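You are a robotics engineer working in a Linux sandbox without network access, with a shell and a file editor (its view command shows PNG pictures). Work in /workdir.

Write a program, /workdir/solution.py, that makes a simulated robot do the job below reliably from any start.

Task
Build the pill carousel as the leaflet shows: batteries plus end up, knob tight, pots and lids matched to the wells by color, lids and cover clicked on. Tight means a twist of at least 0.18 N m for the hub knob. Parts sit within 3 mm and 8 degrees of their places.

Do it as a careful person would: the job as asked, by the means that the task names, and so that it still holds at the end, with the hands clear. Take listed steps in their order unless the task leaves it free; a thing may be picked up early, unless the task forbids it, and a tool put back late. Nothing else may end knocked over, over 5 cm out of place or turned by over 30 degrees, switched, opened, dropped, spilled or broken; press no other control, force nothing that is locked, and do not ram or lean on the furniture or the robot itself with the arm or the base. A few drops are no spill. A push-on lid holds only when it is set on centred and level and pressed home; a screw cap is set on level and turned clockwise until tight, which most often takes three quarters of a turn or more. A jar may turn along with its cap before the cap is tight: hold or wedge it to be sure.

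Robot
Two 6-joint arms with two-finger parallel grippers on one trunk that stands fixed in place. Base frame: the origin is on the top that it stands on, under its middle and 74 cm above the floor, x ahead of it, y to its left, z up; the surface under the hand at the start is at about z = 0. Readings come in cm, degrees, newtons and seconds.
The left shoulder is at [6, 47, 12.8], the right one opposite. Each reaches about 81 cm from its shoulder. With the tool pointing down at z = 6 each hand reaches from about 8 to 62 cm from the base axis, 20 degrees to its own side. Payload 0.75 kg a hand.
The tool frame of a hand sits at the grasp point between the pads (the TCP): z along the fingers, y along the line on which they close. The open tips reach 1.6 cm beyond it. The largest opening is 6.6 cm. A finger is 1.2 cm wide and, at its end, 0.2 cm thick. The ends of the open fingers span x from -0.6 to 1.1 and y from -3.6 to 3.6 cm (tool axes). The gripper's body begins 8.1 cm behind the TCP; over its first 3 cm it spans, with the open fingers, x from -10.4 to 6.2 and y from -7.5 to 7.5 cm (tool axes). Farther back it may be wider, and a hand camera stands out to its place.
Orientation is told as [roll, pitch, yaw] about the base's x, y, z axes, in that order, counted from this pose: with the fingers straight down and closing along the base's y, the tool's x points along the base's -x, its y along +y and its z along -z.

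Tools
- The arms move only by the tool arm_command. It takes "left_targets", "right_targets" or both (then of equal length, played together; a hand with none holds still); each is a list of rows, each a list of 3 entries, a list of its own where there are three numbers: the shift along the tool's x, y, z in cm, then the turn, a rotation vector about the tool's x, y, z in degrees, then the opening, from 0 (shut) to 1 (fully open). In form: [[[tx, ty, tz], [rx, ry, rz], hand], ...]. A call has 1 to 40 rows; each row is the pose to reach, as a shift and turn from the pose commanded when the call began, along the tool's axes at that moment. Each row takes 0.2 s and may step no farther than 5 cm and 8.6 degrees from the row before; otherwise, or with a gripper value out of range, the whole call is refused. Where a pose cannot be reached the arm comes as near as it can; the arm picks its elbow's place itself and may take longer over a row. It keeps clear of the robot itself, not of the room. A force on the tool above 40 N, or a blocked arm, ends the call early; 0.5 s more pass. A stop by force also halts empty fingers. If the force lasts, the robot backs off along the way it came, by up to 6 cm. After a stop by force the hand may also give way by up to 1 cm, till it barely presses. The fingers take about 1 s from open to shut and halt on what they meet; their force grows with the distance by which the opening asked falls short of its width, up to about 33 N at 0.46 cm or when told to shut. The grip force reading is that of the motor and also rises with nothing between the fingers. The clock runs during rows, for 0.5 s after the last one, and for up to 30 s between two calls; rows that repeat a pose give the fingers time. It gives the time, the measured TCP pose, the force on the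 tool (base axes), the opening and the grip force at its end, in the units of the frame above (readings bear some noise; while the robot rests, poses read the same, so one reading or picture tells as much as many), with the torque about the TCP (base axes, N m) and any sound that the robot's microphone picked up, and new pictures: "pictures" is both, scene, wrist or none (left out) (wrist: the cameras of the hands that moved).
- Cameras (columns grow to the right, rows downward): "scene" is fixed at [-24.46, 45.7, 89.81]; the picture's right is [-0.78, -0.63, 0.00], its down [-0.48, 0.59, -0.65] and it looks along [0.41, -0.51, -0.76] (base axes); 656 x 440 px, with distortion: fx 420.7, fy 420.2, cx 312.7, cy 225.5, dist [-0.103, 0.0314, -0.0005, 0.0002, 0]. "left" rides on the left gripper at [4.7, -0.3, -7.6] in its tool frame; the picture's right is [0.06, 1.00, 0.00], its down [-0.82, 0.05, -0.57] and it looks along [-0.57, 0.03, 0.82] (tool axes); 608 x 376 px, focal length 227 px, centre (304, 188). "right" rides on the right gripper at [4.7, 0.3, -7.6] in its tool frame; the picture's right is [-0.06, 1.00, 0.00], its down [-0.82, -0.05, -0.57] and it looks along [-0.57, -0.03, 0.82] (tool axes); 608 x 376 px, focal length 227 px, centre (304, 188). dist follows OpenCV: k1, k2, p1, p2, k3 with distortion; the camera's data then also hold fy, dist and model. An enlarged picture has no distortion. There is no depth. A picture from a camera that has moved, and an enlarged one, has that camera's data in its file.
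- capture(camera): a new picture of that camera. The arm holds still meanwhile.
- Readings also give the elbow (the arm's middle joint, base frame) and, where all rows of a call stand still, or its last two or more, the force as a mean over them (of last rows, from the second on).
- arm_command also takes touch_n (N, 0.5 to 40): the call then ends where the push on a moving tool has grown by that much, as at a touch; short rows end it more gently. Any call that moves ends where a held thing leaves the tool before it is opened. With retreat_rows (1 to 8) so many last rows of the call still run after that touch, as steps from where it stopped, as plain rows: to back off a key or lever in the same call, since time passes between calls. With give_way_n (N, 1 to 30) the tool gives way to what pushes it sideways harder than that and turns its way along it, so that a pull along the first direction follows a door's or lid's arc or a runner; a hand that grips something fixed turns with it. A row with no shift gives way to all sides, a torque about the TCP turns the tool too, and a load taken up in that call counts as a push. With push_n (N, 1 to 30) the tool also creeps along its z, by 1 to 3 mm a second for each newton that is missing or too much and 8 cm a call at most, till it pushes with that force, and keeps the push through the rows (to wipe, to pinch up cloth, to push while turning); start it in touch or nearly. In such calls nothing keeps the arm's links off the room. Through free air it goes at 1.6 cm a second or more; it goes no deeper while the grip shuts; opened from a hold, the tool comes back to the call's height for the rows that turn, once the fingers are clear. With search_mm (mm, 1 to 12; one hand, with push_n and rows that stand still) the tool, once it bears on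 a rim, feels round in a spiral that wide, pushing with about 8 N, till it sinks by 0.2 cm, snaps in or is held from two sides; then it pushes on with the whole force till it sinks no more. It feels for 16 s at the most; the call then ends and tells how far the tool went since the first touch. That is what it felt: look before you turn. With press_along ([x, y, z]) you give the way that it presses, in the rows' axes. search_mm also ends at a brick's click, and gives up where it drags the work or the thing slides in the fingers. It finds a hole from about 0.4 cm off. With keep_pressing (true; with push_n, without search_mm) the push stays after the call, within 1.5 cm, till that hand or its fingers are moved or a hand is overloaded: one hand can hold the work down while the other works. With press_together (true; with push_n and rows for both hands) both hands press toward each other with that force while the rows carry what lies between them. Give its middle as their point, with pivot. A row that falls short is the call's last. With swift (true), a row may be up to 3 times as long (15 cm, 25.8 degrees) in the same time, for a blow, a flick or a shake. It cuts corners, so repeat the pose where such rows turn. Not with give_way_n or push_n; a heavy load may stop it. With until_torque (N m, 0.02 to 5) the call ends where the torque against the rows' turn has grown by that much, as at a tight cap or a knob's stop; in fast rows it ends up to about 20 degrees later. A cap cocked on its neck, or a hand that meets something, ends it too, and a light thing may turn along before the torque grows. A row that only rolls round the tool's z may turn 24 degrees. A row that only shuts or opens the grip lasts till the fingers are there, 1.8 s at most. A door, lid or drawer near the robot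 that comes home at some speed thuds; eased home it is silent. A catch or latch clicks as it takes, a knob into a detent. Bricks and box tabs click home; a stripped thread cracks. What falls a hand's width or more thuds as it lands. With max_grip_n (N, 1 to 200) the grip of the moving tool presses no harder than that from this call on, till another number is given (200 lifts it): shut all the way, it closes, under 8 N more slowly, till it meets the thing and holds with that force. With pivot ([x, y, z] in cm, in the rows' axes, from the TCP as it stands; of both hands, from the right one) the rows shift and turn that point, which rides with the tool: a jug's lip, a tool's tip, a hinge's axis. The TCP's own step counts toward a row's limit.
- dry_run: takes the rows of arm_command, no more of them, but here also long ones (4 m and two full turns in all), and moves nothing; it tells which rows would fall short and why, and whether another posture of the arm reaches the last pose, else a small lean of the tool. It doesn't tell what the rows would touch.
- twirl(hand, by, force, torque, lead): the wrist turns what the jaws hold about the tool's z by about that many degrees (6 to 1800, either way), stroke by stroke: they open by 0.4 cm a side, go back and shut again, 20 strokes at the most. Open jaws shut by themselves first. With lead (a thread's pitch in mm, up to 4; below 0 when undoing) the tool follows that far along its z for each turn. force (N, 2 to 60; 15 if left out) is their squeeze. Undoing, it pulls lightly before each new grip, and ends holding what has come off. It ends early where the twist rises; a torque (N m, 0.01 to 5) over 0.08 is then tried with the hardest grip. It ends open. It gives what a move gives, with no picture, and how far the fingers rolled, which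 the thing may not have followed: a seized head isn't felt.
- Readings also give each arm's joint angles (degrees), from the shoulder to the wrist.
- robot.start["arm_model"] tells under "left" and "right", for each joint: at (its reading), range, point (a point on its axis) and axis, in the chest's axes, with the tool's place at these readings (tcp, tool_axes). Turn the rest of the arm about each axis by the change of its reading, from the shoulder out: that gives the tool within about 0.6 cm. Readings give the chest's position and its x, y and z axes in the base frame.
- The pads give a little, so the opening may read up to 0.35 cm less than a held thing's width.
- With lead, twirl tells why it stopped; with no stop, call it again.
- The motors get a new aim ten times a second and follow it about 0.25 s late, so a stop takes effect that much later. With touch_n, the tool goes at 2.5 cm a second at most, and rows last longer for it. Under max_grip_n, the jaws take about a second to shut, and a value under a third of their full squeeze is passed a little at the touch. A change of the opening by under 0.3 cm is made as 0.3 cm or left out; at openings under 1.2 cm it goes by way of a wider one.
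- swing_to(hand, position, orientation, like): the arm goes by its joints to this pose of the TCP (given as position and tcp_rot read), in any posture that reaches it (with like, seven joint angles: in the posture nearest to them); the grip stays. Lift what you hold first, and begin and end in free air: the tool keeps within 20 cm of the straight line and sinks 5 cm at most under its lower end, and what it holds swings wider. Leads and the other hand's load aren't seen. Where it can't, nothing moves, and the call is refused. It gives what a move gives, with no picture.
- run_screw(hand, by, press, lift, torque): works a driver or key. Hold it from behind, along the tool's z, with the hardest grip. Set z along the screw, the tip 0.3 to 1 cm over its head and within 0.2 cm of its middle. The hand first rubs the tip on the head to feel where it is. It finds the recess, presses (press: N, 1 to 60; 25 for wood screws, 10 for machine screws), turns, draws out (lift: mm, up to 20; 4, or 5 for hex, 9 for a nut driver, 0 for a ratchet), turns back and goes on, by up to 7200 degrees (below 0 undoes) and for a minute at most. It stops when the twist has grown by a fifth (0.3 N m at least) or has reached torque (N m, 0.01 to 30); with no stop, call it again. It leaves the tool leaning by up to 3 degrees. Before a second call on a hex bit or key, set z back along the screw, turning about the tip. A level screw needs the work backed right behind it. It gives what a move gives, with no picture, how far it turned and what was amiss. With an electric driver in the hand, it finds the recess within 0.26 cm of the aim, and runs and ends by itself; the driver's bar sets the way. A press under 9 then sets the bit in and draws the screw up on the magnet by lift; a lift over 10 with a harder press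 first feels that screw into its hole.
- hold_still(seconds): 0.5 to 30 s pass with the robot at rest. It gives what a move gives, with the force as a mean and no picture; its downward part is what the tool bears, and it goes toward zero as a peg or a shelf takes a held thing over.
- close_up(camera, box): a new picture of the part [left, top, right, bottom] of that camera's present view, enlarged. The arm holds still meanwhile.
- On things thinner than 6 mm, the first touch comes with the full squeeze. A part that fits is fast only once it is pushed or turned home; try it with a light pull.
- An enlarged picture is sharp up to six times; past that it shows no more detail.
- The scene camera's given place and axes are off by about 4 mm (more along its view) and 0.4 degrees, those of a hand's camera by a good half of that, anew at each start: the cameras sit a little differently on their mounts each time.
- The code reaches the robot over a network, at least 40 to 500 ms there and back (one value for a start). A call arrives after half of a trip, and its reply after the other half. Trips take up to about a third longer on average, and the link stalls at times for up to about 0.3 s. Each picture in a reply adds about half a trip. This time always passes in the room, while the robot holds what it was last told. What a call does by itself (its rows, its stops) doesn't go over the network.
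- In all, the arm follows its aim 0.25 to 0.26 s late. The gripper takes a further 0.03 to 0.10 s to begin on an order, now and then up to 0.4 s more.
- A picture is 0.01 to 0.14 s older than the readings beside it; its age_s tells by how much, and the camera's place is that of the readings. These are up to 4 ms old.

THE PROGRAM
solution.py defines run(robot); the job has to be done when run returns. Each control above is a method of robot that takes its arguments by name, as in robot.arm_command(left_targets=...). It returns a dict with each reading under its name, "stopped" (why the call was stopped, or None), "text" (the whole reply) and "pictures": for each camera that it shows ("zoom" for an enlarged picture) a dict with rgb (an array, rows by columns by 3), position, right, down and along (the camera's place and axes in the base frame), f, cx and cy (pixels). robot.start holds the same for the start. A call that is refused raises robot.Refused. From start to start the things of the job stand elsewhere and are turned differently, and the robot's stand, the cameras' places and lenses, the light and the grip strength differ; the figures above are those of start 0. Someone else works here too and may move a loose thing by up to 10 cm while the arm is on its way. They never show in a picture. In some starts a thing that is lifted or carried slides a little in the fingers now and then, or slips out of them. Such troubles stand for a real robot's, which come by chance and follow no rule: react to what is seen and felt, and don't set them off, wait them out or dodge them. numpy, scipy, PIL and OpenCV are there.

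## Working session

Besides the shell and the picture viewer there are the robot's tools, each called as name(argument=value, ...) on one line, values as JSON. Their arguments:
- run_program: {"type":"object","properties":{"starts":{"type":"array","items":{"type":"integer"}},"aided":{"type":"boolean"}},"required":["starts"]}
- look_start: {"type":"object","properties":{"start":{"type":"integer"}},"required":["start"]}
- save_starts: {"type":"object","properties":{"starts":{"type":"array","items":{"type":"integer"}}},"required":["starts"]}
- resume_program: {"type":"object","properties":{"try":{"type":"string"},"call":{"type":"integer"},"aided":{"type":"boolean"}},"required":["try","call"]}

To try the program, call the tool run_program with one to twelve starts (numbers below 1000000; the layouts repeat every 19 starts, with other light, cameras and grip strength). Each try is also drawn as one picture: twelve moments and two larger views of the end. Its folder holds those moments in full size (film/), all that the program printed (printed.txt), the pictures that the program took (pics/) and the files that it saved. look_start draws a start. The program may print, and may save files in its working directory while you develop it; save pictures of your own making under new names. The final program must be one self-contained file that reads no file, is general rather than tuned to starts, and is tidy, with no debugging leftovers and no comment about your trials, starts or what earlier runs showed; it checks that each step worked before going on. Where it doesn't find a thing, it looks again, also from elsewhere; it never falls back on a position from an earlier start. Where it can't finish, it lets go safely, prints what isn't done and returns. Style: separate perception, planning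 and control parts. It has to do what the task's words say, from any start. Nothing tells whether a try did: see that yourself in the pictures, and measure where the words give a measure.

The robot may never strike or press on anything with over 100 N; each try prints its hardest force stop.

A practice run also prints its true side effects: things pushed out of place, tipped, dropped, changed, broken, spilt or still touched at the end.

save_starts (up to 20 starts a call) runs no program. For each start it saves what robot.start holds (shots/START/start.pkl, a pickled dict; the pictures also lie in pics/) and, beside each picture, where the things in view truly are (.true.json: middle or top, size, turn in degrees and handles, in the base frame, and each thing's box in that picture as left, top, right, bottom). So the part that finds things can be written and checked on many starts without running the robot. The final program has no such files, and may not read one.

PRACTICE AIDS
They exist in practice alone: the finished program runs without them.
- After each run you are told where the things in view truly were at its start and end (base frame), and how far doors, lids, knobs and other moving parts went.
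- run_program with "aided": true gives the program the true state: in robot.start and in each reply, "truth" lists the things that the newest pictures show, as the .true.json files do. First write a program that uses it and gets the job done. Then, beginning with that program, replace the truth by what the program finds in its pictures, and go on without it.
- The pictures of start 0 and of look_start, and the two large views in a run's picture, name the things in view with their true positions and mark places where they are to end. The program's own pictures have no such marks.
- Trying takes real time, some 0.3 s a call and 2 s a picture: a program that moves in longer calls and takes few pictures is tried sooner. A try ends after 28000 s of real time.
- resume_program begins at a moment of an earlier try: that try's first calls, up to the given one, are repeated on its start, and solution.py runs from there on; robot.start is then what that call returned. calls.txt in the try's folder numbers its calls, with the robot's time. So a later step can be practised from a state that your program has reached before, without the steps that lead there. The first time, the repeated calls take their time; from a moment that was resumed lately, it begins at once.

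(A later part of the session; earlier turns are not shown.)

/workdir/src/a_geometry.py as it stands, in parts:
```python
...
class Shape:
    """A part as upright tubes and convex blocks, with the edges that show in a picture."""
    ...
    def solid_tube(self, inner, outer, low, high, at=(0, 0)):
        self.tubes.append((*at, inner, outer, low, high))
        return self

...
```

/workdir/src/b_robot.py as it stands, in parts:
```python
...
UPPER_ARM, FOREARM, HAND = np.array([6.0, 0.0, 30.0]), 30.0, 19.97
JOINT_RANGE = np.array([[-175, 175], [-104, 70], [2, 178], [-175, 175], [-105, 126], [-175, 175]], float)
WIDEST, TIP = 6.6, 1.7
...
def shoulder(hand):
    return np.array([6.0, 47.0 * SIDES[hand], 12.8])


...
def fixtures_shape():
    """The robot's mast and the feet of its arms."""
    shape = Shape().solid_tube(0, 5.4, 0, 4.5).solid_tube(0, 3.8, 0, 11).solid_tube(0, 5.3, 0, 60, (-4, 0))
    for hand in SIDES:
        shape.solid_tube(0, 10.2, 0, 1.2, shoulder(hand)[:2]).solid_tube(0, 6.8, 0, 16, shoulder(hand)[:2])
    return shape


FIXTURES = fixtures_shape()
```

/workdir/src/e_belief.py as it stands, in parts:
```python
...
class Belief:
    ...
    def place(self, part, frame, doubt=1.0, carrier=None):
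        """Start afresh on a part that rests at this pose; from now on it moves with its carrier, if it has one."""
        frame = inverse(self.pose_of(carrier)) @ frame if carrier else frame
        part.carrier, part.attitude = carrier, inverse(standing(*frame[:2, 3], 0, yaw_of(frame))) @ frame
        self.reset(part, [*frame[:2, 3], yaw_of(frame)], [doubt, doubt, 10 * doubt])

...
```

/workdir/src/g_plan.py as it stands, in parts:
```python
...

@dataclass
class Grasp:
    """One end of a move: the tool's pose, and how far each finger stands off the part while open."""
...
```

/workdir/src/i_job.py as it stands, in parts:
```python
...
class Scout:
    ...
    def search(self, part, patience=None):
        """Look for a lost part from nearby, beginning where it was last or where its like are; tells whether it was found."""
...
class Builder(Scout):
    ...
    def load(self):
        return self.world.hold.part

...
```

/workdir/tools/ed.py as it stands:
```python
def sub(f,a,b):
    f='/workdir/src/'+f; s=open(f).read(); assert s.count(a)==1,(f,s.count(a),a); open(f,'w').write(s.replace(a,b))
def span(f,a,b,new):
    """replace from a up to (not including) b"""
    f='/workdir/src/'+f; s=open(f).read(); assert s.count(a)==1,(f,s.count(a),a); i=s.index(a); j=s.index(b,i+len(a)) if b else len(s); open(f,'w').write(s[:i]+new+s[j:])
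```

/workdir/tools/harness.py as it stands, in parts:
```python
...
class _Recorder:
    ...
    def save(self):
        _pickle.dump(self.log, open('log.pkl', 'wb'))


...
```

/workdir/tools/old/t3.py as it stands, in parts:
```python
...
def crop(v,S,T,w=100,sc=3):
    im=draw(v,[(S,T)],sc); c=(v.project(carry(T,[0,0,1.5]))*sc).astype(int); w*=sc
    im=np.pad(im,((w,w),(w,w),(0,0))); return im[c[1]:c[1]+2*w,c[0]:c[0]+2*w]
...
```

```bash
cd /workdir/tools && cat > r1.py <<'E'
import pickle,glob,re,collections
for f in sorted(glob.glob('/workdir/runs/0[12]*/log.pkl')):
    try: log=pickle.load(open(f,'rb'))
    except Exception as e: continue
    hits=[(i,n,r) for i,(n,a,r) in enumerate(log) if n!='dry_run' and re.search('out of reach|short by',r.get('text','') or '')]
    if hits:
        print(f.split('/')[-2],len(hits),len(log))
        seen=set()
        for i,n,r in hits:
            t=[l for l in r['text'].split('\n') if 'reach' in l or 'short' in l][0]
            k=re.sub(r'[\d.]+','N',t)
            if k not in seen: seen.add(k); print('    ',i,n,t[:260],'| stopped',r.get('stopped'))
E
python r1.py; python - <<'E'
import pickle,re
g=pickle.load(open('/workdir/runs/021_start19/guard.pkl','rb'))
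seen=set()
for x in g:
    k=re.sub(r'[-\d.]+','N',x[-1])[:70]
    if k not in seen and len(seen)<5: seen.add(k); print(repr(x[-1][:500]),'\n')
E
```

```text
015_start6 2 441
     437 arm_command left hand out of reach, approached as far as the arm can: row 2 (row 2: joint 5 at its end (1 is at the shoulder); short by 0.1 cm and 4.0 degrees) | stopped None
020_start19 9 483
     266 arm_command right hand out of reach, approached as far as the arm can: row 5 (row 5: the arm would meet the robot's body; short by 0.6 cm and 0.0 degrees) | stopped None
020_start20 38 372
     89 arm_command left hand out of reach, approached as far as the arm can: row 3 (row 3: the arm would meet the robot's body; short by 0.8 cm and 0.0 degrees) | stopped None
     312 arm_command left hand out of reach, approached as far as the arm can: row 2 (row 2: the arm can't take that pose from this posture; short by 0.4 cm and 1.0 degrees) | stopped None
     318 arm_command left hand out of reach, approached as far as the arm can: row 4 (row 4: joint 6 at its end (1 is at the shoulder); short by 1.1 cm and 3.0 degrees) | stopped None
     363 arm_command left hand out of reach, approached as far as the arm can: row 15 (row 15: the arm is stretched; short by 0.8 cm and 8.0 degrees) | stopped None
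'left hand would fall short: row 1, 2, 3, 4, 5, 6, 7, 8, 9, 10, 11, 12, 13, 14, 15, 16, 17 (row 1: joint 5 at its end (1 is at the shoulder); short by 18.3 cm and 19.0 degrees; no clear posture reaches the last pose from here; it does with the tool turned by [-30.0, 1.0, 0.0] degrees about the base axes)' 

"left hand would fall short: row 14, 15, 16, 17 (row 14: the arm would meet the robot's body; short by 1.5 cm and 0.0 degrees; no clear posture reaches the last pose from here; it does with the tool turned by [-27.0, 13.0, 0.0] degrees about the base axes)" 

"left hand would fall short: row 11, 12, 13, 14, 15, 16, 17 (row 11: the arm would meet the robot's body; short by 0.4 cm and 0.0 degrees; no clear posture reaches the last pose from here)" 

'left hand would fall short: row 1, 2, 3, 4, 5, 6, 7, 8, 9, 10 (row 1: the arm is stretched; short by 10.3 cm and 12.0 degrees; another posture of the arm reaches the last pose)' 

"left hand would fall short: row 12, 13, 14, 15, 16, 17 (row 12: the arm would meet the robot's body; short by 1.2 cm and 0.0 degrees; another posture of the arm reaches the last pose)" 
```

```bash
cd /workdir && grep -n "yellow lid" runs/020_start31/notes.txt | cut -c1-260 | sed -n 1,40p; python - <<'E'
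import pickle,re
log=pickle.load(open('/workdir/runs/020_start31/log.pkl','rb'))
for i,(n,a,r) in enumerate(log):
    h=re.findall(r'heard:.*',r.get('text','') or '')
    if h: print(i,n,h,{k:v for k,v in a.items() if 'targets' not in k})
E
```

```text
98:[44 p20 95s] found yellow lid [ 47.49 -12.94   0.02] sup 0.80 [49.71  0.75  0.91]
637:[410 p86 842s] CHECKPOINT 410 yellow lid
638:[410 p86 845s] MOVE yellow lid right cost 3.89 lean 0.00 twist 5.45 -2.38 play 0.90 0.90 stop [16.5 -1.5]
641:[413 p87 852s]    observe yellow lid right sup 0.00 158 miss [0. 0. 0.] [ 0. -0.  0.] sur inf now [ 47.37 -12.82   0.02] tint [31.9   0.43  0.72]
642:[413 p87 852s] MISHAP the yellow lid is not where it was heard: snap
644:[414 p87 853s] SEARCH yellow lid [ 47.37 -12.82]
647:[417 p88 856s] found yellow lid [ 39.32 -13.5    0.59] sup 0.61 [48.07  0.78  0.89]
648:[417 p88 860s] MOVE yellow lid right cost 3.98 lean 0.00 twist 30.31 -2.38 play 0.90 0.90 stop [16.5 -1.5]
650:[419 p89 864s]    observe yellow lid right sup 0.70 160 miss [-0.17 -0.09  0.23] [ 0.17 -0.22 -0.01] sur 1.51 now [ 39.19 -13.52   0.58] tint [48.61  0.78  0.8 ]
654:[422 p89 869s]    gripped yellow lid gap 4.26 33.10 off [-0.02  0.06  0.04]
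657:[424 p90 874s]    in hand yellow lid sup 0.74 274 firm pos [0.23 0.12 1.95] moved [-0.02  0.12 -0.09] [0.14 0.39 0.02] tint [47.74  0.83  0.44]
660:[428 p90 882s] MOVE yellow lid left cost 0.77 lean 0.00 twist 2.61 29.83 play 0.90 0.35 stop None
663:[431 p91 890s]    observe yellow lid left sup 0.73 160 miss [-0.09  0.18  0.45] [-0.56  0.36  0.  ] sur 2.95 now [16.29 -1.29 -0.32] tint [49.93  0.81  0.72]
667:[434 p91 895s]    gripped yellow lid gap 4.28 32.90 off [ 0.07 -0.06 -0.11]
670:[436 p92 902s]    in hand yellow lid sup 0.77 286 firm pos [ 0.34 -0.07  1.61] moved [ 0.07 -0.06 -0.27] [0.34 0.12 0.01] tint [48.85  0.7   0.64]
675:[438 p93 907s]    in hand yellow lid sup 0.76 285 firm pos [ 0.33 -0.07  1.61] moved [ 0.07 -0.07 -0.27] [ 0.38 -0.07  0.03] tint [48.65  0.69  0.63]
681:[440 p93 913s]    ENTRY yellow lid 0.55 -0.55 [35.37 15.53  5.6 ] F [1.0, -1.8, -0.8] stretch 46.19 
682:[440 p93 913s]    HOME yellow lid [-0.15  0.13  0.35]
687:[444 p94 919s]    seated yellow lid sup 0.80 239 True [ 0.07 -0.03  0.38] 0.09
688:[444 p94 919s]    FITTED yellow lid [ 0.03  0.09 -0.  ] 0.30
912:[597 p119 1228s]    observe yellow lid left sup 0.70 111 miss [-0.17  0.    0.59] [ 0.34 -0.23  0.  ] sur 1.87 now [0.03 0.09 0.3 ] tint [48.3   0.69  0.91]
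110 arm_command ['heard: snap'] {}
408 arm_command ['heard: snap'] {}
448 arm_command ['heard: snap'] {}
484 arm_command ['heard: snap'] {}
519 arm_command ['heard: snap'] {}
542 arm_command ['heard: snap'] {}
568 arm_command ['heard: snap'] {}
591 arm_command ['heard: snap'] {}
```

```bash
cd /workdir && sed -n 676,700p runs/020_start31/notes.txt | cut -c1-220; python - <<'E'
import pickle,re
log=pickle.load(open('/workdir/runs/020_start31/log.pkl','rb'))
for i in range(438,452):
    n,a,r=log[i]; print(i,n,r.get('left_position'),r.get('left_contact_force'),r.get('left_finger_gap'),re.findall(r'heard:.*',r.get('text','') or ''))
E
grep -n "INSPECT" -B12 runs/020_start31/notes.txt | cut -c1-200 | tail -15; grep -c . runs/020_start31/printed.txt; ls runs/020_start31
```

```text
[438 p93 907s]    observe wheel left sup 0.65 326 miss [-0.01 -0.01  0.07] [-0.84 -0.16 -0.07] sur 1.59 now [ 0.01 -0.13 -1.58] tint [351.43   0.05   0.27]
[438 p93 907s]    observe yellow pot left sup 0.00 0 miss [0. 0. 0.] [0. 0. 0.] sur inf now [ -6.19   1.46 149.71] tint None
[438 p93 907s]    line up 0 [ 0.05 -0.09]
[439 p93 910s]    line up 1 [0.01 0.04]
[440 p93 913s]    dip moved [ 0.03  0.03 -0.03  0.09  0.26 -0.01]
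[440 p93 913s]    ENTRY yellow lid 0.55 -0.55 [35.37 15.53  5.6 ] F [1.0, -1.8, -0.8] stretch 46.19 
[440 p93 913s]    HOME yellow lid [-0.15  0.13  0.35]
[443 p93 918s]    slide off [ 0.07 -0.03  0.05] F [1.2, -1.0, -0.4]
[444 p94 919s]    observe wheel left sup 0.70 423 miss [0.07 0.02 0.01] [-0.74  0.5   0.36] sur 2.18 now [ 0.   -0.12 -1.3 ] tint [20.    0.06  0.39]
[444 p94 919s]    observe yellow pot left sup 0.00 0 miss [0. 0. 0.] [0. 0. 0.] sur inf now [ -6.19   1.46 149.71] tint None
[444 p94 919s]      verify firm 0.80 free 0.80
[444 p94 919s]    seated yellow lid sup 0.80 239 True [ 0.07 -0.03  0.38] 0.09
[444 p94 919s]    FITTED yellow lid [ 0.03  0.09 -0.  ] 0.30
[446 p94 921s]    slide off [ 0.   -0.03 -0.09] F [5.7, -5.6, -0.2]
[446 p94 921s]    line up 0 [-0.06  0.03]
[447 p94 924s]    dip moved [-0.04 -0.07 -0.09  0.18  0.32 -0.02]
[448 p94 927s]    press 17 z [35.44 15.52  6.64] F [-3.5, 2.8, 19.2] heard: snap
[450 p94 931s]    slide off [-0.01  0.12  0.04] F [-0.7, 1.7, -1.8]
[450 p94 931s] CHECKPOINT 450 orange lid
[450 p94 933s] MOVE orange lid right cost 10.95 lean 20.00 twist -145.97 -2.36 play 0.90 0.90 stop [16.5 -1.5]
[451 p94 936s]    travel left miss [ 0.24 -0.23  0.33  0.15  0.21  0.07] bias [ 0.   -0.03  0.14  0.   -0.13  0.  ]
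[452 p94 939s]    travel right miss [ 0.13  0.29 -0.62 -0.27  0.13 -0.26] bias [ 0.    0.12  0.06  0.   -0.07  0.  ]
[453 p95 940s]    observe orange lid right sup 0.63 133 miss [0.07 0.   0.26] [-0.96  0.18  0.04] sur 1.50 now [ 62.92 -18.95  -0.11] tint [26.72  0.82  0.92]
[454 p95 941s]    slide off [-0.08  0.19  0.16] F [-9.3, -4.8, -2.0]
[454 p95 941s]    line up 0 [-0.11  0.18]
438 close_up None None None []
439 arm_command [35.86, 15.51, 8.11] [5.9, -5.0, -1.5] 4.28 []
440 arm_command [35.71, 15.59, 7.39] [1.0, -1.8, -0.8] 4.28 []
441 arm_command [35.67, 15.57, 7.4] [0.1, -1.0, -1.0] 4.28 []
442 arm_command [35.71, 15.6, 7.4] [0.8, -0.6, -0.9] 5.07 []
443 arm_command [35.71, 15.56, 11.9] [1.2, -1.0, -0.4] 5.07 []
444 close_up None None None []
445 arm_command [35.7, 15.54, 11.91] [0.2, -0.4, -1.1] 0.0 []
446 arm_command [35.69, 15.52, 9.2] [5.7, -5.6, -0.2] 0.0 []
447 arm_command [35.58, 15.59, 8.55] [-1.1, 1.6, -1.4] 0.0 []
448 arm_command [35.61, 15.55, 8.48] [-3.5, 2.8, 19.2] 0.0 ['heard: snap']
449 arm_command [35.6, 15.56, 8.52] [-1.1, 1.4, -1.1] 0.0 []
450 arm_command [35.57, 15.69, 11.56] [-0.7, 1.7, -1.8] 0.0 []
451 arm_command [32.03, 41.27, 19.99] [-4.0, 0.4, -2.0] 0.0 []
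905-[595 p118 1225s]    travel left miss [ 0.01  0.48 -0.4   0.08 -0.06  0.12] bias [ 0.   -0.05  0.14  0.   -0.12  0.  ]
906-[597 p119 1227s]    observe base left sup 0.65 199 miss [0.08 0.05 0.08] [-0.87 -0.64  1.  ] sur 1.46 now [ 33.98   9.25 -89.33] tint None
907-[597 p119 1228s]    observe cover left sup 0.93 74 miss [-0.15 -0.    0.16] [-0.02 -0.   -0.18] sur 1.21 now [ 13.76   0.02 179.81] tint [180.     0.     0.88]
908-[597 p119 1228s]    observe wheel left sup 0.76 460 miss [ 0.01 -0.02  0.02] [-0.28  0.27 -1.73] sur 0.74 now [ 0.03 -0.13 -2.83] tint [12.    0.09  0.43]
909-[597 p119 1228s]    observe knob left sup 0.79 61 miss [ 0.08 -0.06  0.08] [0.49 0.15 0.  ] sur 1.46 now [ 0.07  0.01 85.65] tint [216.92   0.1    0.25]
910-[597 p119 1228s]    observe red lid left sup 0.70 113 miss [0.06 0.2  0.75] [-2.57  0.05 -0.02] sur 2.75 now [ -0.05  -0.06 119.46] tint [1.57 0.74 0.71]
911-[597 p119 1228s]    observe orange lid left sup 0.73 114 miss [-0.12  0.09  0.55] [-0.05  0.28  0.  ] sur 2.70 now [  0.03  -0.01 135.13] tint [26.29  0.81  0.87]
912-[597 p119 1228s]    observe yellow lid left sup 0.70 111 miss [-0.17  0.    0.59] [ 0.34 -0.23  0.  ] sur 1.87 now [0.03 0.09 0.3 ] tint [48.3   0.69  0.91]
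913-[597 p119 1228s]    observe green lid left sup 0.69 91 miss [-0.16  0.09  0.26] [-0.22 -0.37 -0.  ] sur 1.14 now [-0.01 -0.06 30.37] tint [126.32   0.35   0.64]
914-[597 p119 1228s]    observe blue lid left sup 0.65 88 miss [-0.19 -0.13  0.29] [-0.44 -0.64  0.  ] sur 3.10 now [0.03 0.08 0.19] tint [218.52   0.63   0.71]
915-[597 p119 1228s]    observe purple lid left sup 0.65 89 miss [-0.04  0.04  0.27] [-0.7  -0.37 -0.01] sur 1.39 now [ -0.03  -0.04 -59.26] tint [271.64   0.53   0.62]
916-[597 p119 1228s]    observe pink lid left sup 0.65 88 miss [-0.06 -0.04  0.42] [-0.7  -0.21 -0.01] sur 2.94 now [ 0.09 -0.02 -0.8 ] tint [337.97   0.36   0.87]
917:[597 p119 1228s] INSPECT [] [ 0.02 -0.17 -2.92]
1
calls.txt
ck_112.pkl
ck_129.pkl
ck_151.pkl
ck_164.pkl
ck_219.pkl
ck_249.pkl
ck_278.pkl
ck_307.pkl
ck_324.pkl
ck_342.pkl
ck_358.pkl
ck_375.pkl
ck_410.pkl
ck_44.pkl
ck_450.pkl
ck_486.pkl
ck_521.pkl
ck_544.pkl
ck_570.pkl
ck_593.pkl
ck_61.pkl
ck_81.pkl
film
film.png
log.pkl
notes.txt
pics
printed.txt
solution.py
```

```bash
cd /workdir && for r in 020_start31 020_start27; do echo $r; grep -E "press 1[0-9]|press 2[0-9]|seated .* (lid|pot)|HOME .* pot" runs/$r/notes.txt | cut -c1-130; done; ls runs/020_start31/film; ls runs/020_start31/pics | tail -4; cat tools/pics.py
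```

```text
020_start31
[110 p33 254s]    press 17 z [33.85 -4.45  7.82] F [10.7, -14.5, 23.6] heard: snap
[245 p51 526s]    HOME green pot [0.06 0.   0.09]
[249 p52 532s]    seated green pot sup 0.85 204 True [-0.07  0.    0.11] 0.81
[274 p57 580s]    HOME yellow pot [ 0.08 -0.08  0.13]
[278 p58 586s]    seated yellow pot sup 0.86 251 True [-0.1   0.11  0.24] 0.48
[303 p63 632s]    HOME orange pot [-0.04 -0.04  0.22]
[307 p64 637s]    seated orange pot sup 0.85 234 True [-0.03  0.03  0.26] 0.99
[320 p67 663s]    HOME red pot [-0.01 -0.12  0.24]
[324 p68 669s]    seated red pot sup 0.89 233 True [0.04 0.16 0.31] 0.22
[338 p71 699s]    HOME pink pot [-0.02  0.18  0.15]
[342 p72 705s]    seated pink pot sup 0.82 238 True [-0.06 -0.2   0.22] 0.92
[354 p75 730s]    HOME purple pot [-0.    0.1   0.12]
[358 p76 735s]    seated purple pot sup 0.77 247 True [ 0.02 -0.09  0.21] 1.03
[371 p79 764s]    HOME blue pot [ 0.05 -0.13  0.06]
[375 p80 770s]    seated blue pot sup 0.83 253 True [-0.12  0.12  0.14] 0.54
[404 p86 831s]    seated green lid sup 0.79 262 True [ 0.1  -0.14  0.28] 0.36
[408 p86 839s]    press 17 z [39.82 11.86  6.43] F [4.9, -5.4, 21.3] heard: snap
[444 p94 919s]    seated yellow lid sup 0.80 239 True [ 0.07 -0.03  0.38] 0.09
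[448 p94 927s]    press 17 z [35.44 15.52  6.64] F [-3.5, 2.8, 19.2] heard: snap
[480 p100 993s]    seated orange lid sup 0.78 266 True [-0.02  0.01  0.44] 0.18
[484 p100 1000s]    press 17 z [30.15 14.35  6.6 ] F [2.2, -3.8, 21.0] heard: snap
[515 p106 1061s]    seated red lid sup 0.70 235 True [0.06 0.03 0.48] 0.02
[519 p106 1070s]    press 17 z [27.38  9.32  6.61] F [3.3, -4.6, 20.7] heard: snap
[537 p110 1109s]    seated pink lid sup 0.67 269 True [-0.08 -0.13  0.36] 0.27
[542 p110 1119s]    press 17 z [29.98  4.62  6.62] F [6.5, 12.1, 20.7] heard: snap
[563 p114 1166s]    seated purple lid sup 0.80 261 True [-0.04 -0.01  0.28] 0.04
[568 p114 1173s]    press 17 z [35.14  2.92  6.57] F [-1.4, -4.6, 16.0] heard: snap
[586 p118 1209s]    seated blue lid sup 0.72 288 True [0.   0.17 0.29] 0.18
[591 p118 1217s]    press 17 z [39.35  6.32  6.5 ] F [9.3, 15.6, 20.0] heard: snap
020_start27
[139 p39 351s]    press 17 z [ 34.22 -24.89   7.96] F [3.4, 2.3, 21.2] heard: snap
[274 p57 603s]    HOME green pot [ 0.17 -0.01  0.2 ]
[278 p58 608s]    seated green pot sup 0.84 268 True [-0.15 -0.04  0.25] 0.71
[290 p61 634s]    HOME yellow pot [0.06 0.09 0.15]
[294 p62 639s]    seated yellow pot sup 0.86 206 True [-0.02 -0.09  0.21] 0.70
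[306 p65 665s]    HOME orange pot [0.05 0.1  0.12]
[310 p66 669s]    seated orange pot sup 0.87 213 True [-0.07 -0.05  0.18] 0.73
[322 p69 691s]    HOME red pot [0.06 0.03 0.09]
[326 p70 697s]    seated red pot sup 0.84 223 True [-0.05 -0.05  0.14] 0.52
[338 p73 721s]    HOME pink pot [-0.02  0.15  0.09]
[342 p74 727s]    seated pink pot sup 0.84 214 True [-0.06 -0.15  0.16] 0.73
[354 p77 753s]    HOME purple pot [0.02 0.08 0.13]
[358 p78 758s]    seated purple pot sup 0.83 271 True [ 0.02 -0.1   0.19] 1.05
[369 p81 785s]    HOME blue pot [0.11 0.08 0.16]
[373 p82 790s]    seated blue pot sup 0.83 249 True [-0.1  -0.13  0.23] 0.67
[390 p86 824s]    seated green lid sup 0.70 227 True [-0.03 -0.01  0.42] 0.26
[394 p86 832s]    press 17 z [40.5  -8.71  6.62] F [-4.6, -5.5, 18.4] heard: snap
[412 p90 872s]    seated yellow lid sup 0.77 248 True [-0.02 -0.04  0.41] 0.21
[417 p90 881s]    press 17 z [36.29 -5.3   6.62] F [-3.6, -5.0, 17.2] heard: snap
[436 p94 923s]    seated orange lid sup 0.76 304 True [0.01 0.04 0.35] 0.24
[440 p94 930s]    press 17 z [30.83 -6.32  6.58] F [-1.8, -3.1, 18.6] heard: snap
[457 p98 968s]    seated red lid sup 0.75 227 True [-0.01 -0.01  0.35] 0.26
[462 p98 976s]    press 17 z [ 28.16 -11.16   6.52] F [0.1, 0.9, 18.3] heard: snap
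[479 p102 1009s]    seated pink lid sup 0.66 231 True [ 0.08 -0.01  0.36] 0.16
[483 p102 1016s]    press 17 z [ 30.37 -16.27   6.51] F [-0.1, -2.1, 17.5] heard: snap
[503 p106 1058s]    seated purple lid sup 0.80 227 True [0.09 0.15 0.27] 0.19
[507 p106 1065s]    press 17 z [ 35.71 -17.87   6.5 ] F [0.3, -0.3, 19.5] heard: snap
[525 p110 1102s]    seated blue lid sup 0.75 282 True [-0.05  0.    0.37] 0.14
[530 p110 1112s]    press 17 z [ 40.3  -14.37   6.54] F [-2.2, -1.7, 16.7] heard: snap
00_0s.png
01_45s.png
02_119s.png
03_169s.png
04_236s.png
05_330s.png
06_456s.png
07_627s.png
08_871s.png
09_1021s.png
10_1195s.png
11_1335s.png
641_zoom.json
641_zoom.png
653_zoom.json
653_zoom.png
from dev import *
# pics.py run cols scale p1 p2 ... (picture counters as in notes)
run=sys.argv[1]; fs=sorted(f for f in glob.glob(f'/workdir/runs/{run}/pics/*.png') if not os.path.basename(f).startswith('000')); sc=float(sys.argv[3]); ps=[]
L=pickle.load(open(f'/workdir/runs/{run}/log.pkl','rb')); fs=fs[len(fs)-sum(len(r.get('pictures',())) for _,_,r in L[1:]):]
for a in sys.argv[4:]: ps+=list(range(int(a.split('-')[0]),int(a.split('-')[-1])+1))
mont([label(cv2.resize(np.array(Image.open(fs[p-1]).convert('RGB')),None,fx=sc,fy=sc,interpolation=cv2.INTER_AREA),f'p{p}') for p in ps],int(sys.argv[2]))
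```

```bash
cd /workdir && python - <<'E'
import pickle,re
for run in ('020_start31','020_start27'):
  log=pickle.load(open(f'/workdir/runs/{run}/log.pkl','rb'))
  for i,(n,a,r) in enumerate(log):
    if re.findall(r'heard:.*',r.get('text','') or ''):
        h='left' if 'left_targets' in a else 'right'
        print(run,i,h,[log[k][2][h+'_position'][2] for k in (i-2,i-1,i,i+1)],[log[k][2][h+'_contact_force'][2] for k in (i-2,i-1,i,i+1)])
E
cd tools && python pics.py 020_start31 2 1.3 94 100 119 118; tail -5 ../runs/020_start31/calls.txt
```

```text
020_start31 110 left [10.67, 10.23, 10.0, 10.24] [-2.2, -4.5, 23.6, -3.5]
020_start31 408 left [9.36, 8.53, 8.36, 8.46] [0.7, 0.0, 21.3, -0.3]
020_start31 448 left [9.2, 8.55, 8.48, 8.52] [-0.2, -1.4, 19.2, -1.1]
020_start31 484 left [9.21, 8.57, 8.42, 8.45] [1.7, -0.7, 21.0, 1.0]
020_start31 519 left [9.24, 8.61, 8.47, 8.51] [-2.3, -0.9, 20.7, 0.4]
020_start31 542 right [9.17, 8.43, 8.26, 8.3] [-2.5, -0.9, 20.7, 2.2]
020_start31 568 right [8.87, 8.39, 8.17, 8.22] [0.0, -3.2, 16.0, -1.7]
020_start31 591 right [9.13, 8.46, 8.28, 8.34] [-0.8, -0.6, 20.0, -2.6]
020_start27 139 right [10.15, 9.55, 9.44, 9.46] [-0.4, 2.6, 21.2, 0.6]
020_start27 394 right [8.75, 8.13, 8.0, 8.04] [1.4, 2.8, 18.4, 2.3]
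020_start27 417 right [8.9, 8.17, 8.0, 8.03] [0.1, 0.1, 17.2, -1.1]
020_start27 440 right [8.82, 8.18, 8.0, 8.04] [-1.5, -1.5, 18.6, -1.6]
020_start27 462 right [8.95, 8.15, 8.0, 8.03] [0.0, 0.2, 18.3, -1.4]
020_start27 483 right [9.12, 8.19, 8.03, 8.07] [0.8, -1.7, 17.5, -1.2]
020_start27 507 right [9.04, 8.2, 8.03, 8.08] [-1.8, -0.7, 19.5, -1.2]
020_start27 530 right [8.96, 8.2, 8.02, 8.06] [-1.7, -2.4, 16.7, 1.0]
594 1323.5 s arm_command
595 1327.2 s arm_command
596 1329.7 s arm_command
597 1329.8 s close_up
598 1335.0 s arm_command
```

View /workdir/view/a.png

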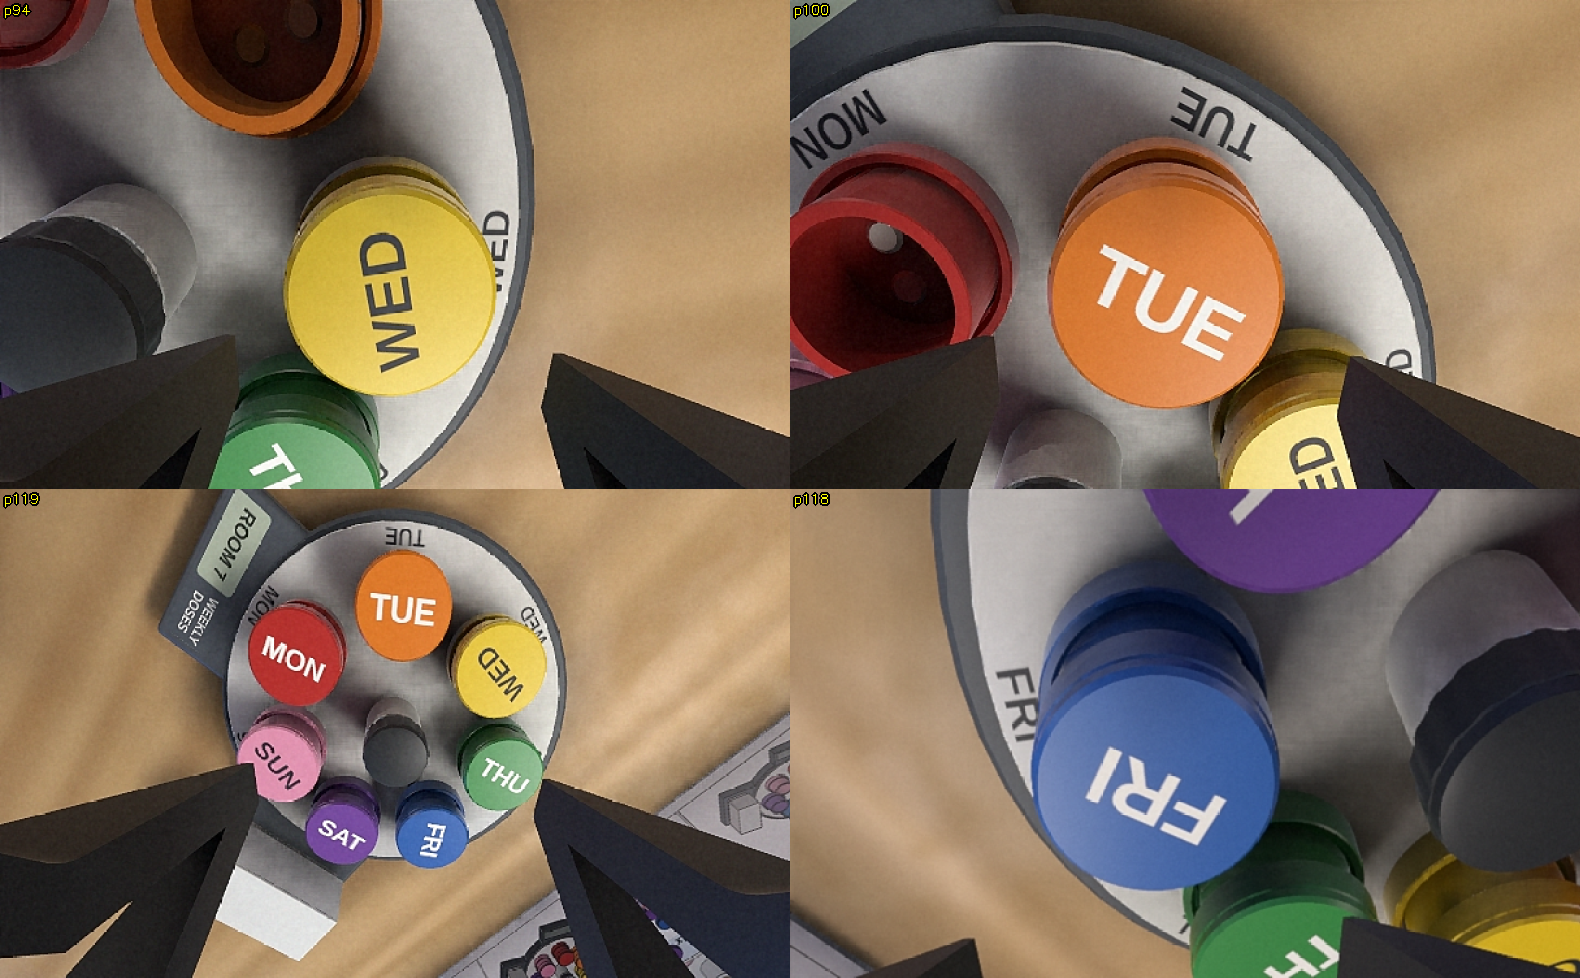

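```bash
cd /workdir && python -c "
from PIL import Image
im=Image.open('runs/020_start31/film.png'); print(im.size)
w,h=im.size
im.crop((0,h-int(h*0.42),w,h)).save('view/a.png')
"; ls view | head -50; ls /workdir /workdir/exp
```

```text
(1280, 1000)
007_start13.png
007_start13.txt
007_start14.png
007_start14.txt
007_start16.png
007_start16.txt
007_start17.png
007_start17.txt
a.png
b.png
det0.pkl
det0.png
world_1.pkl
world_13.pkl
world_14.pkl
world_16.pkl
world_17.pkl
world_5.pkl
world_6.pkl
world_7.pkl
world_8.pkl
world_9.pkl
worlds.txt
/workdir:
bak
exp
pics
runs
shots
solution.py
src
start0
tools
view

/workdir/exp:
e1.py
e2.py
e3.py
e4.py
guard.py
hand.py
survey.py
```

View /workdir/view/a.png

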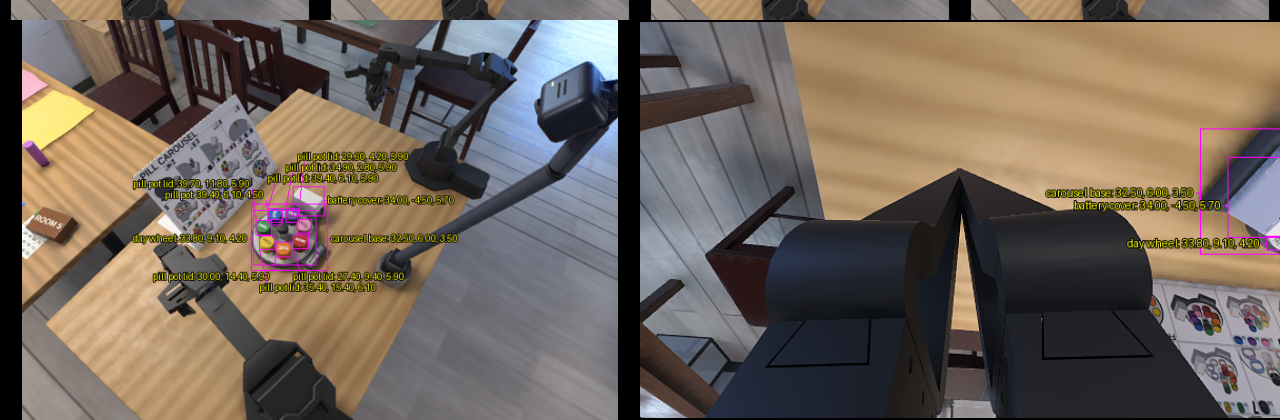

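```bash
cd /workdir && cp -r src bak/src_06 && cat tools/ed.py && cd tools && cat > p1.py <<'E'
from ed import *
sub('b_robot.py', "[2, 178]", "[2, 171]")
sub('b_robot.py', '''FIXTURES = fixtures_shape()''', '''FIXTURES = fixtures_shape()
KEEP_OUT = Shape().solid_tube(0, 11.05, 0, 8.55, shoulder('left')[:2]).solid_tube(0, 11.05, 0, 8.55, shoulder('right')[:2])''')
span('g_plan.py', '@dataclass\nclass Grasp:', '@dataclass\nclass Move:', '''@dataclass(frozen=True)
class Way:
    """How a part is held: by which hand, at what lean, and how far beside and above the usual place."""
    hand: str
    lean: float = 0.0
    beside: float = 0.0
    above: float = 0.0

    @property
    def cost(self):
        return abs(self.lean) / 10 + abs(self.beside) / 3 + 2 * self.above


@dataclass
class Grasp:
    """One end of a move: the tool's pose, and how far each finger stands off the part while open."""
    cost: float = math.inf
    tool: np.ndarray = None
    play: float = 0.0


''')
E
grep -n "def span" -A12 ed.py
```

```text
def sub(f,a,b):
    f='/workdir/src/'+f; s=open(f).read(); assert s.count(a)==1,(f,s.count(a),a); open(f,'w').write(s.replace(a,b))
def span(f,a,b,new):
    """replace from a up to (not including) b"""
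    f='/workdir/src/'+f; s=open(f).read(); assert s.count(a)==1,(f,s.count(a),a); i=s.index(a); j=s.index(b,i+len(a)) if b else len(s); open(f,'w').write(s[:i]+new+s[j:])
3:def span(f,a,b,new):
4-    """replace from a up to (not including) b"""
5-    f='/workdir/src/'+f; s=open(f).read(); assert s.count(a)==1,(f,s.count(a),a); i=s.index(a); j=s.index(b,i+len(a)) if b else len(s); open(f,'w').write(s[:i]+new+s[j:])
```

```bash
cd /workdir && python -c "
import json
d=json.load(open('shots/0/pics/000_scene.true.json'))
print(json.dumps(d)[:1500])
" 2>/dev/null || (ls shots/0 shots/0/pics); cat tools/build.py
```

```text
{"time_s": 0.0, "things": [{"name": "carousel base", "centre": [24.3, 0.3, 3.5], "size": [27.0, 23.8, 7.0], "yaw": -89.0, "tilt": 0, "foot_top_z": [0.0, 7.0], "box": [226, 207, 319, 298]}, {"name": "battery", "centre": [7.4, 32.0, 2.5], "size": [2.6, 2.6, 5.0], "yaw": -8.0, "tilt": 0, "foot_top_z": [0.0, 5.0], "box": [231, 374, 246, 393]}, {"name": "battery", "centre": [18.6, 44.8, 2.5], "size": [2.6, 2.6, 5.0], "yaw": 54.0, "tilt": 0, "foot_top_z": [0.0, 5.0], "box": [153, 387, 167, 402]}, {"name": "pill pot", "centre": [4.7, -12.6, 1.7], "size": [3.8, 3.8, 3.4], "yaw": -177.0, "tilt": 0, "foot_top_z": [0.0, 3.4], "box": [360, 248, 376, 267]}, {"name": "pill pot", "centre": [24.3, -51.5, 1.7], "size": [3.8, 3.8, 3.4], "yaw": 61.0, "tilt": 0, "foot_top_z": [0.0, 3.4], "box": [377, 144, 391, 159]}, {"name": "pill pot", "centre": [25.1, -35.3, 1.7], "size": [3.8, 3.8, 3.4], "yaw": -51.0, "tilt": 0, "foot_top_z": [0.0, 3.4], "box": [347, 169, 360, 185]}, {"name": "pill pot", "centre": [16.4, -35.0, 1.7], "size": [3.8, 3.8, 3.4], "yaw": 18.0, "tilt": 0, "foot_top_z": [0.0, 3.4], "box": [370, 182, 384, 198]}, {"name": "pill pot", "centre": [26.8, -29.0, 1.7],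 "size": [3.8, 3.8, 3.4], "yaw": -95.0, "tilt": 0, "foot_top_z": [0.0, 3.4], "box": [330, 178, 344, 194]}, {"name": "pill pot", "centre": [9.3, -21.4, 1.7], "size": [3.8, 3.8, 3.4], "yaw": -71.0, "tilt": 0, "foot_top_z": [0.0, 3.4], "box": [365, 220, 379, 238]}, {"name": "pill pot", "centre": [19.8, -17.4, 1.7], "size": [3.8, 
"""build.py final | build.py dev [experiment.py] [run:call]"""
import sys, glob, re
text=''.join(open(f).read() for f in sorted(glob.glob('/workdir/src/*.py')))
if sys.argv[1]=='final':
    text=''.join(l for l in text.splitlines(True) if not l.rstrip().endswith('#dev'))
else:
    text="import os; os.environ['OMP_NUM_THREADS']=os.environ['OPENBLAS_NUM_THREADS']='1'\n"+text.replace('def run(robot):','def _main(robot):')+open('/workdir/tools/harness.py').read()
    for f in sys.argv[2:]:
        if ':' in f: text+='\nRESUME = (%r, %s)\n'%tuple(f.split(':'))
        else: text+='\n\n'+open(f).read()
compile(text,'solution','exec'); open('/workdir/solution.py','w').write(text); print(len(text.splitlines()),'lines')
```

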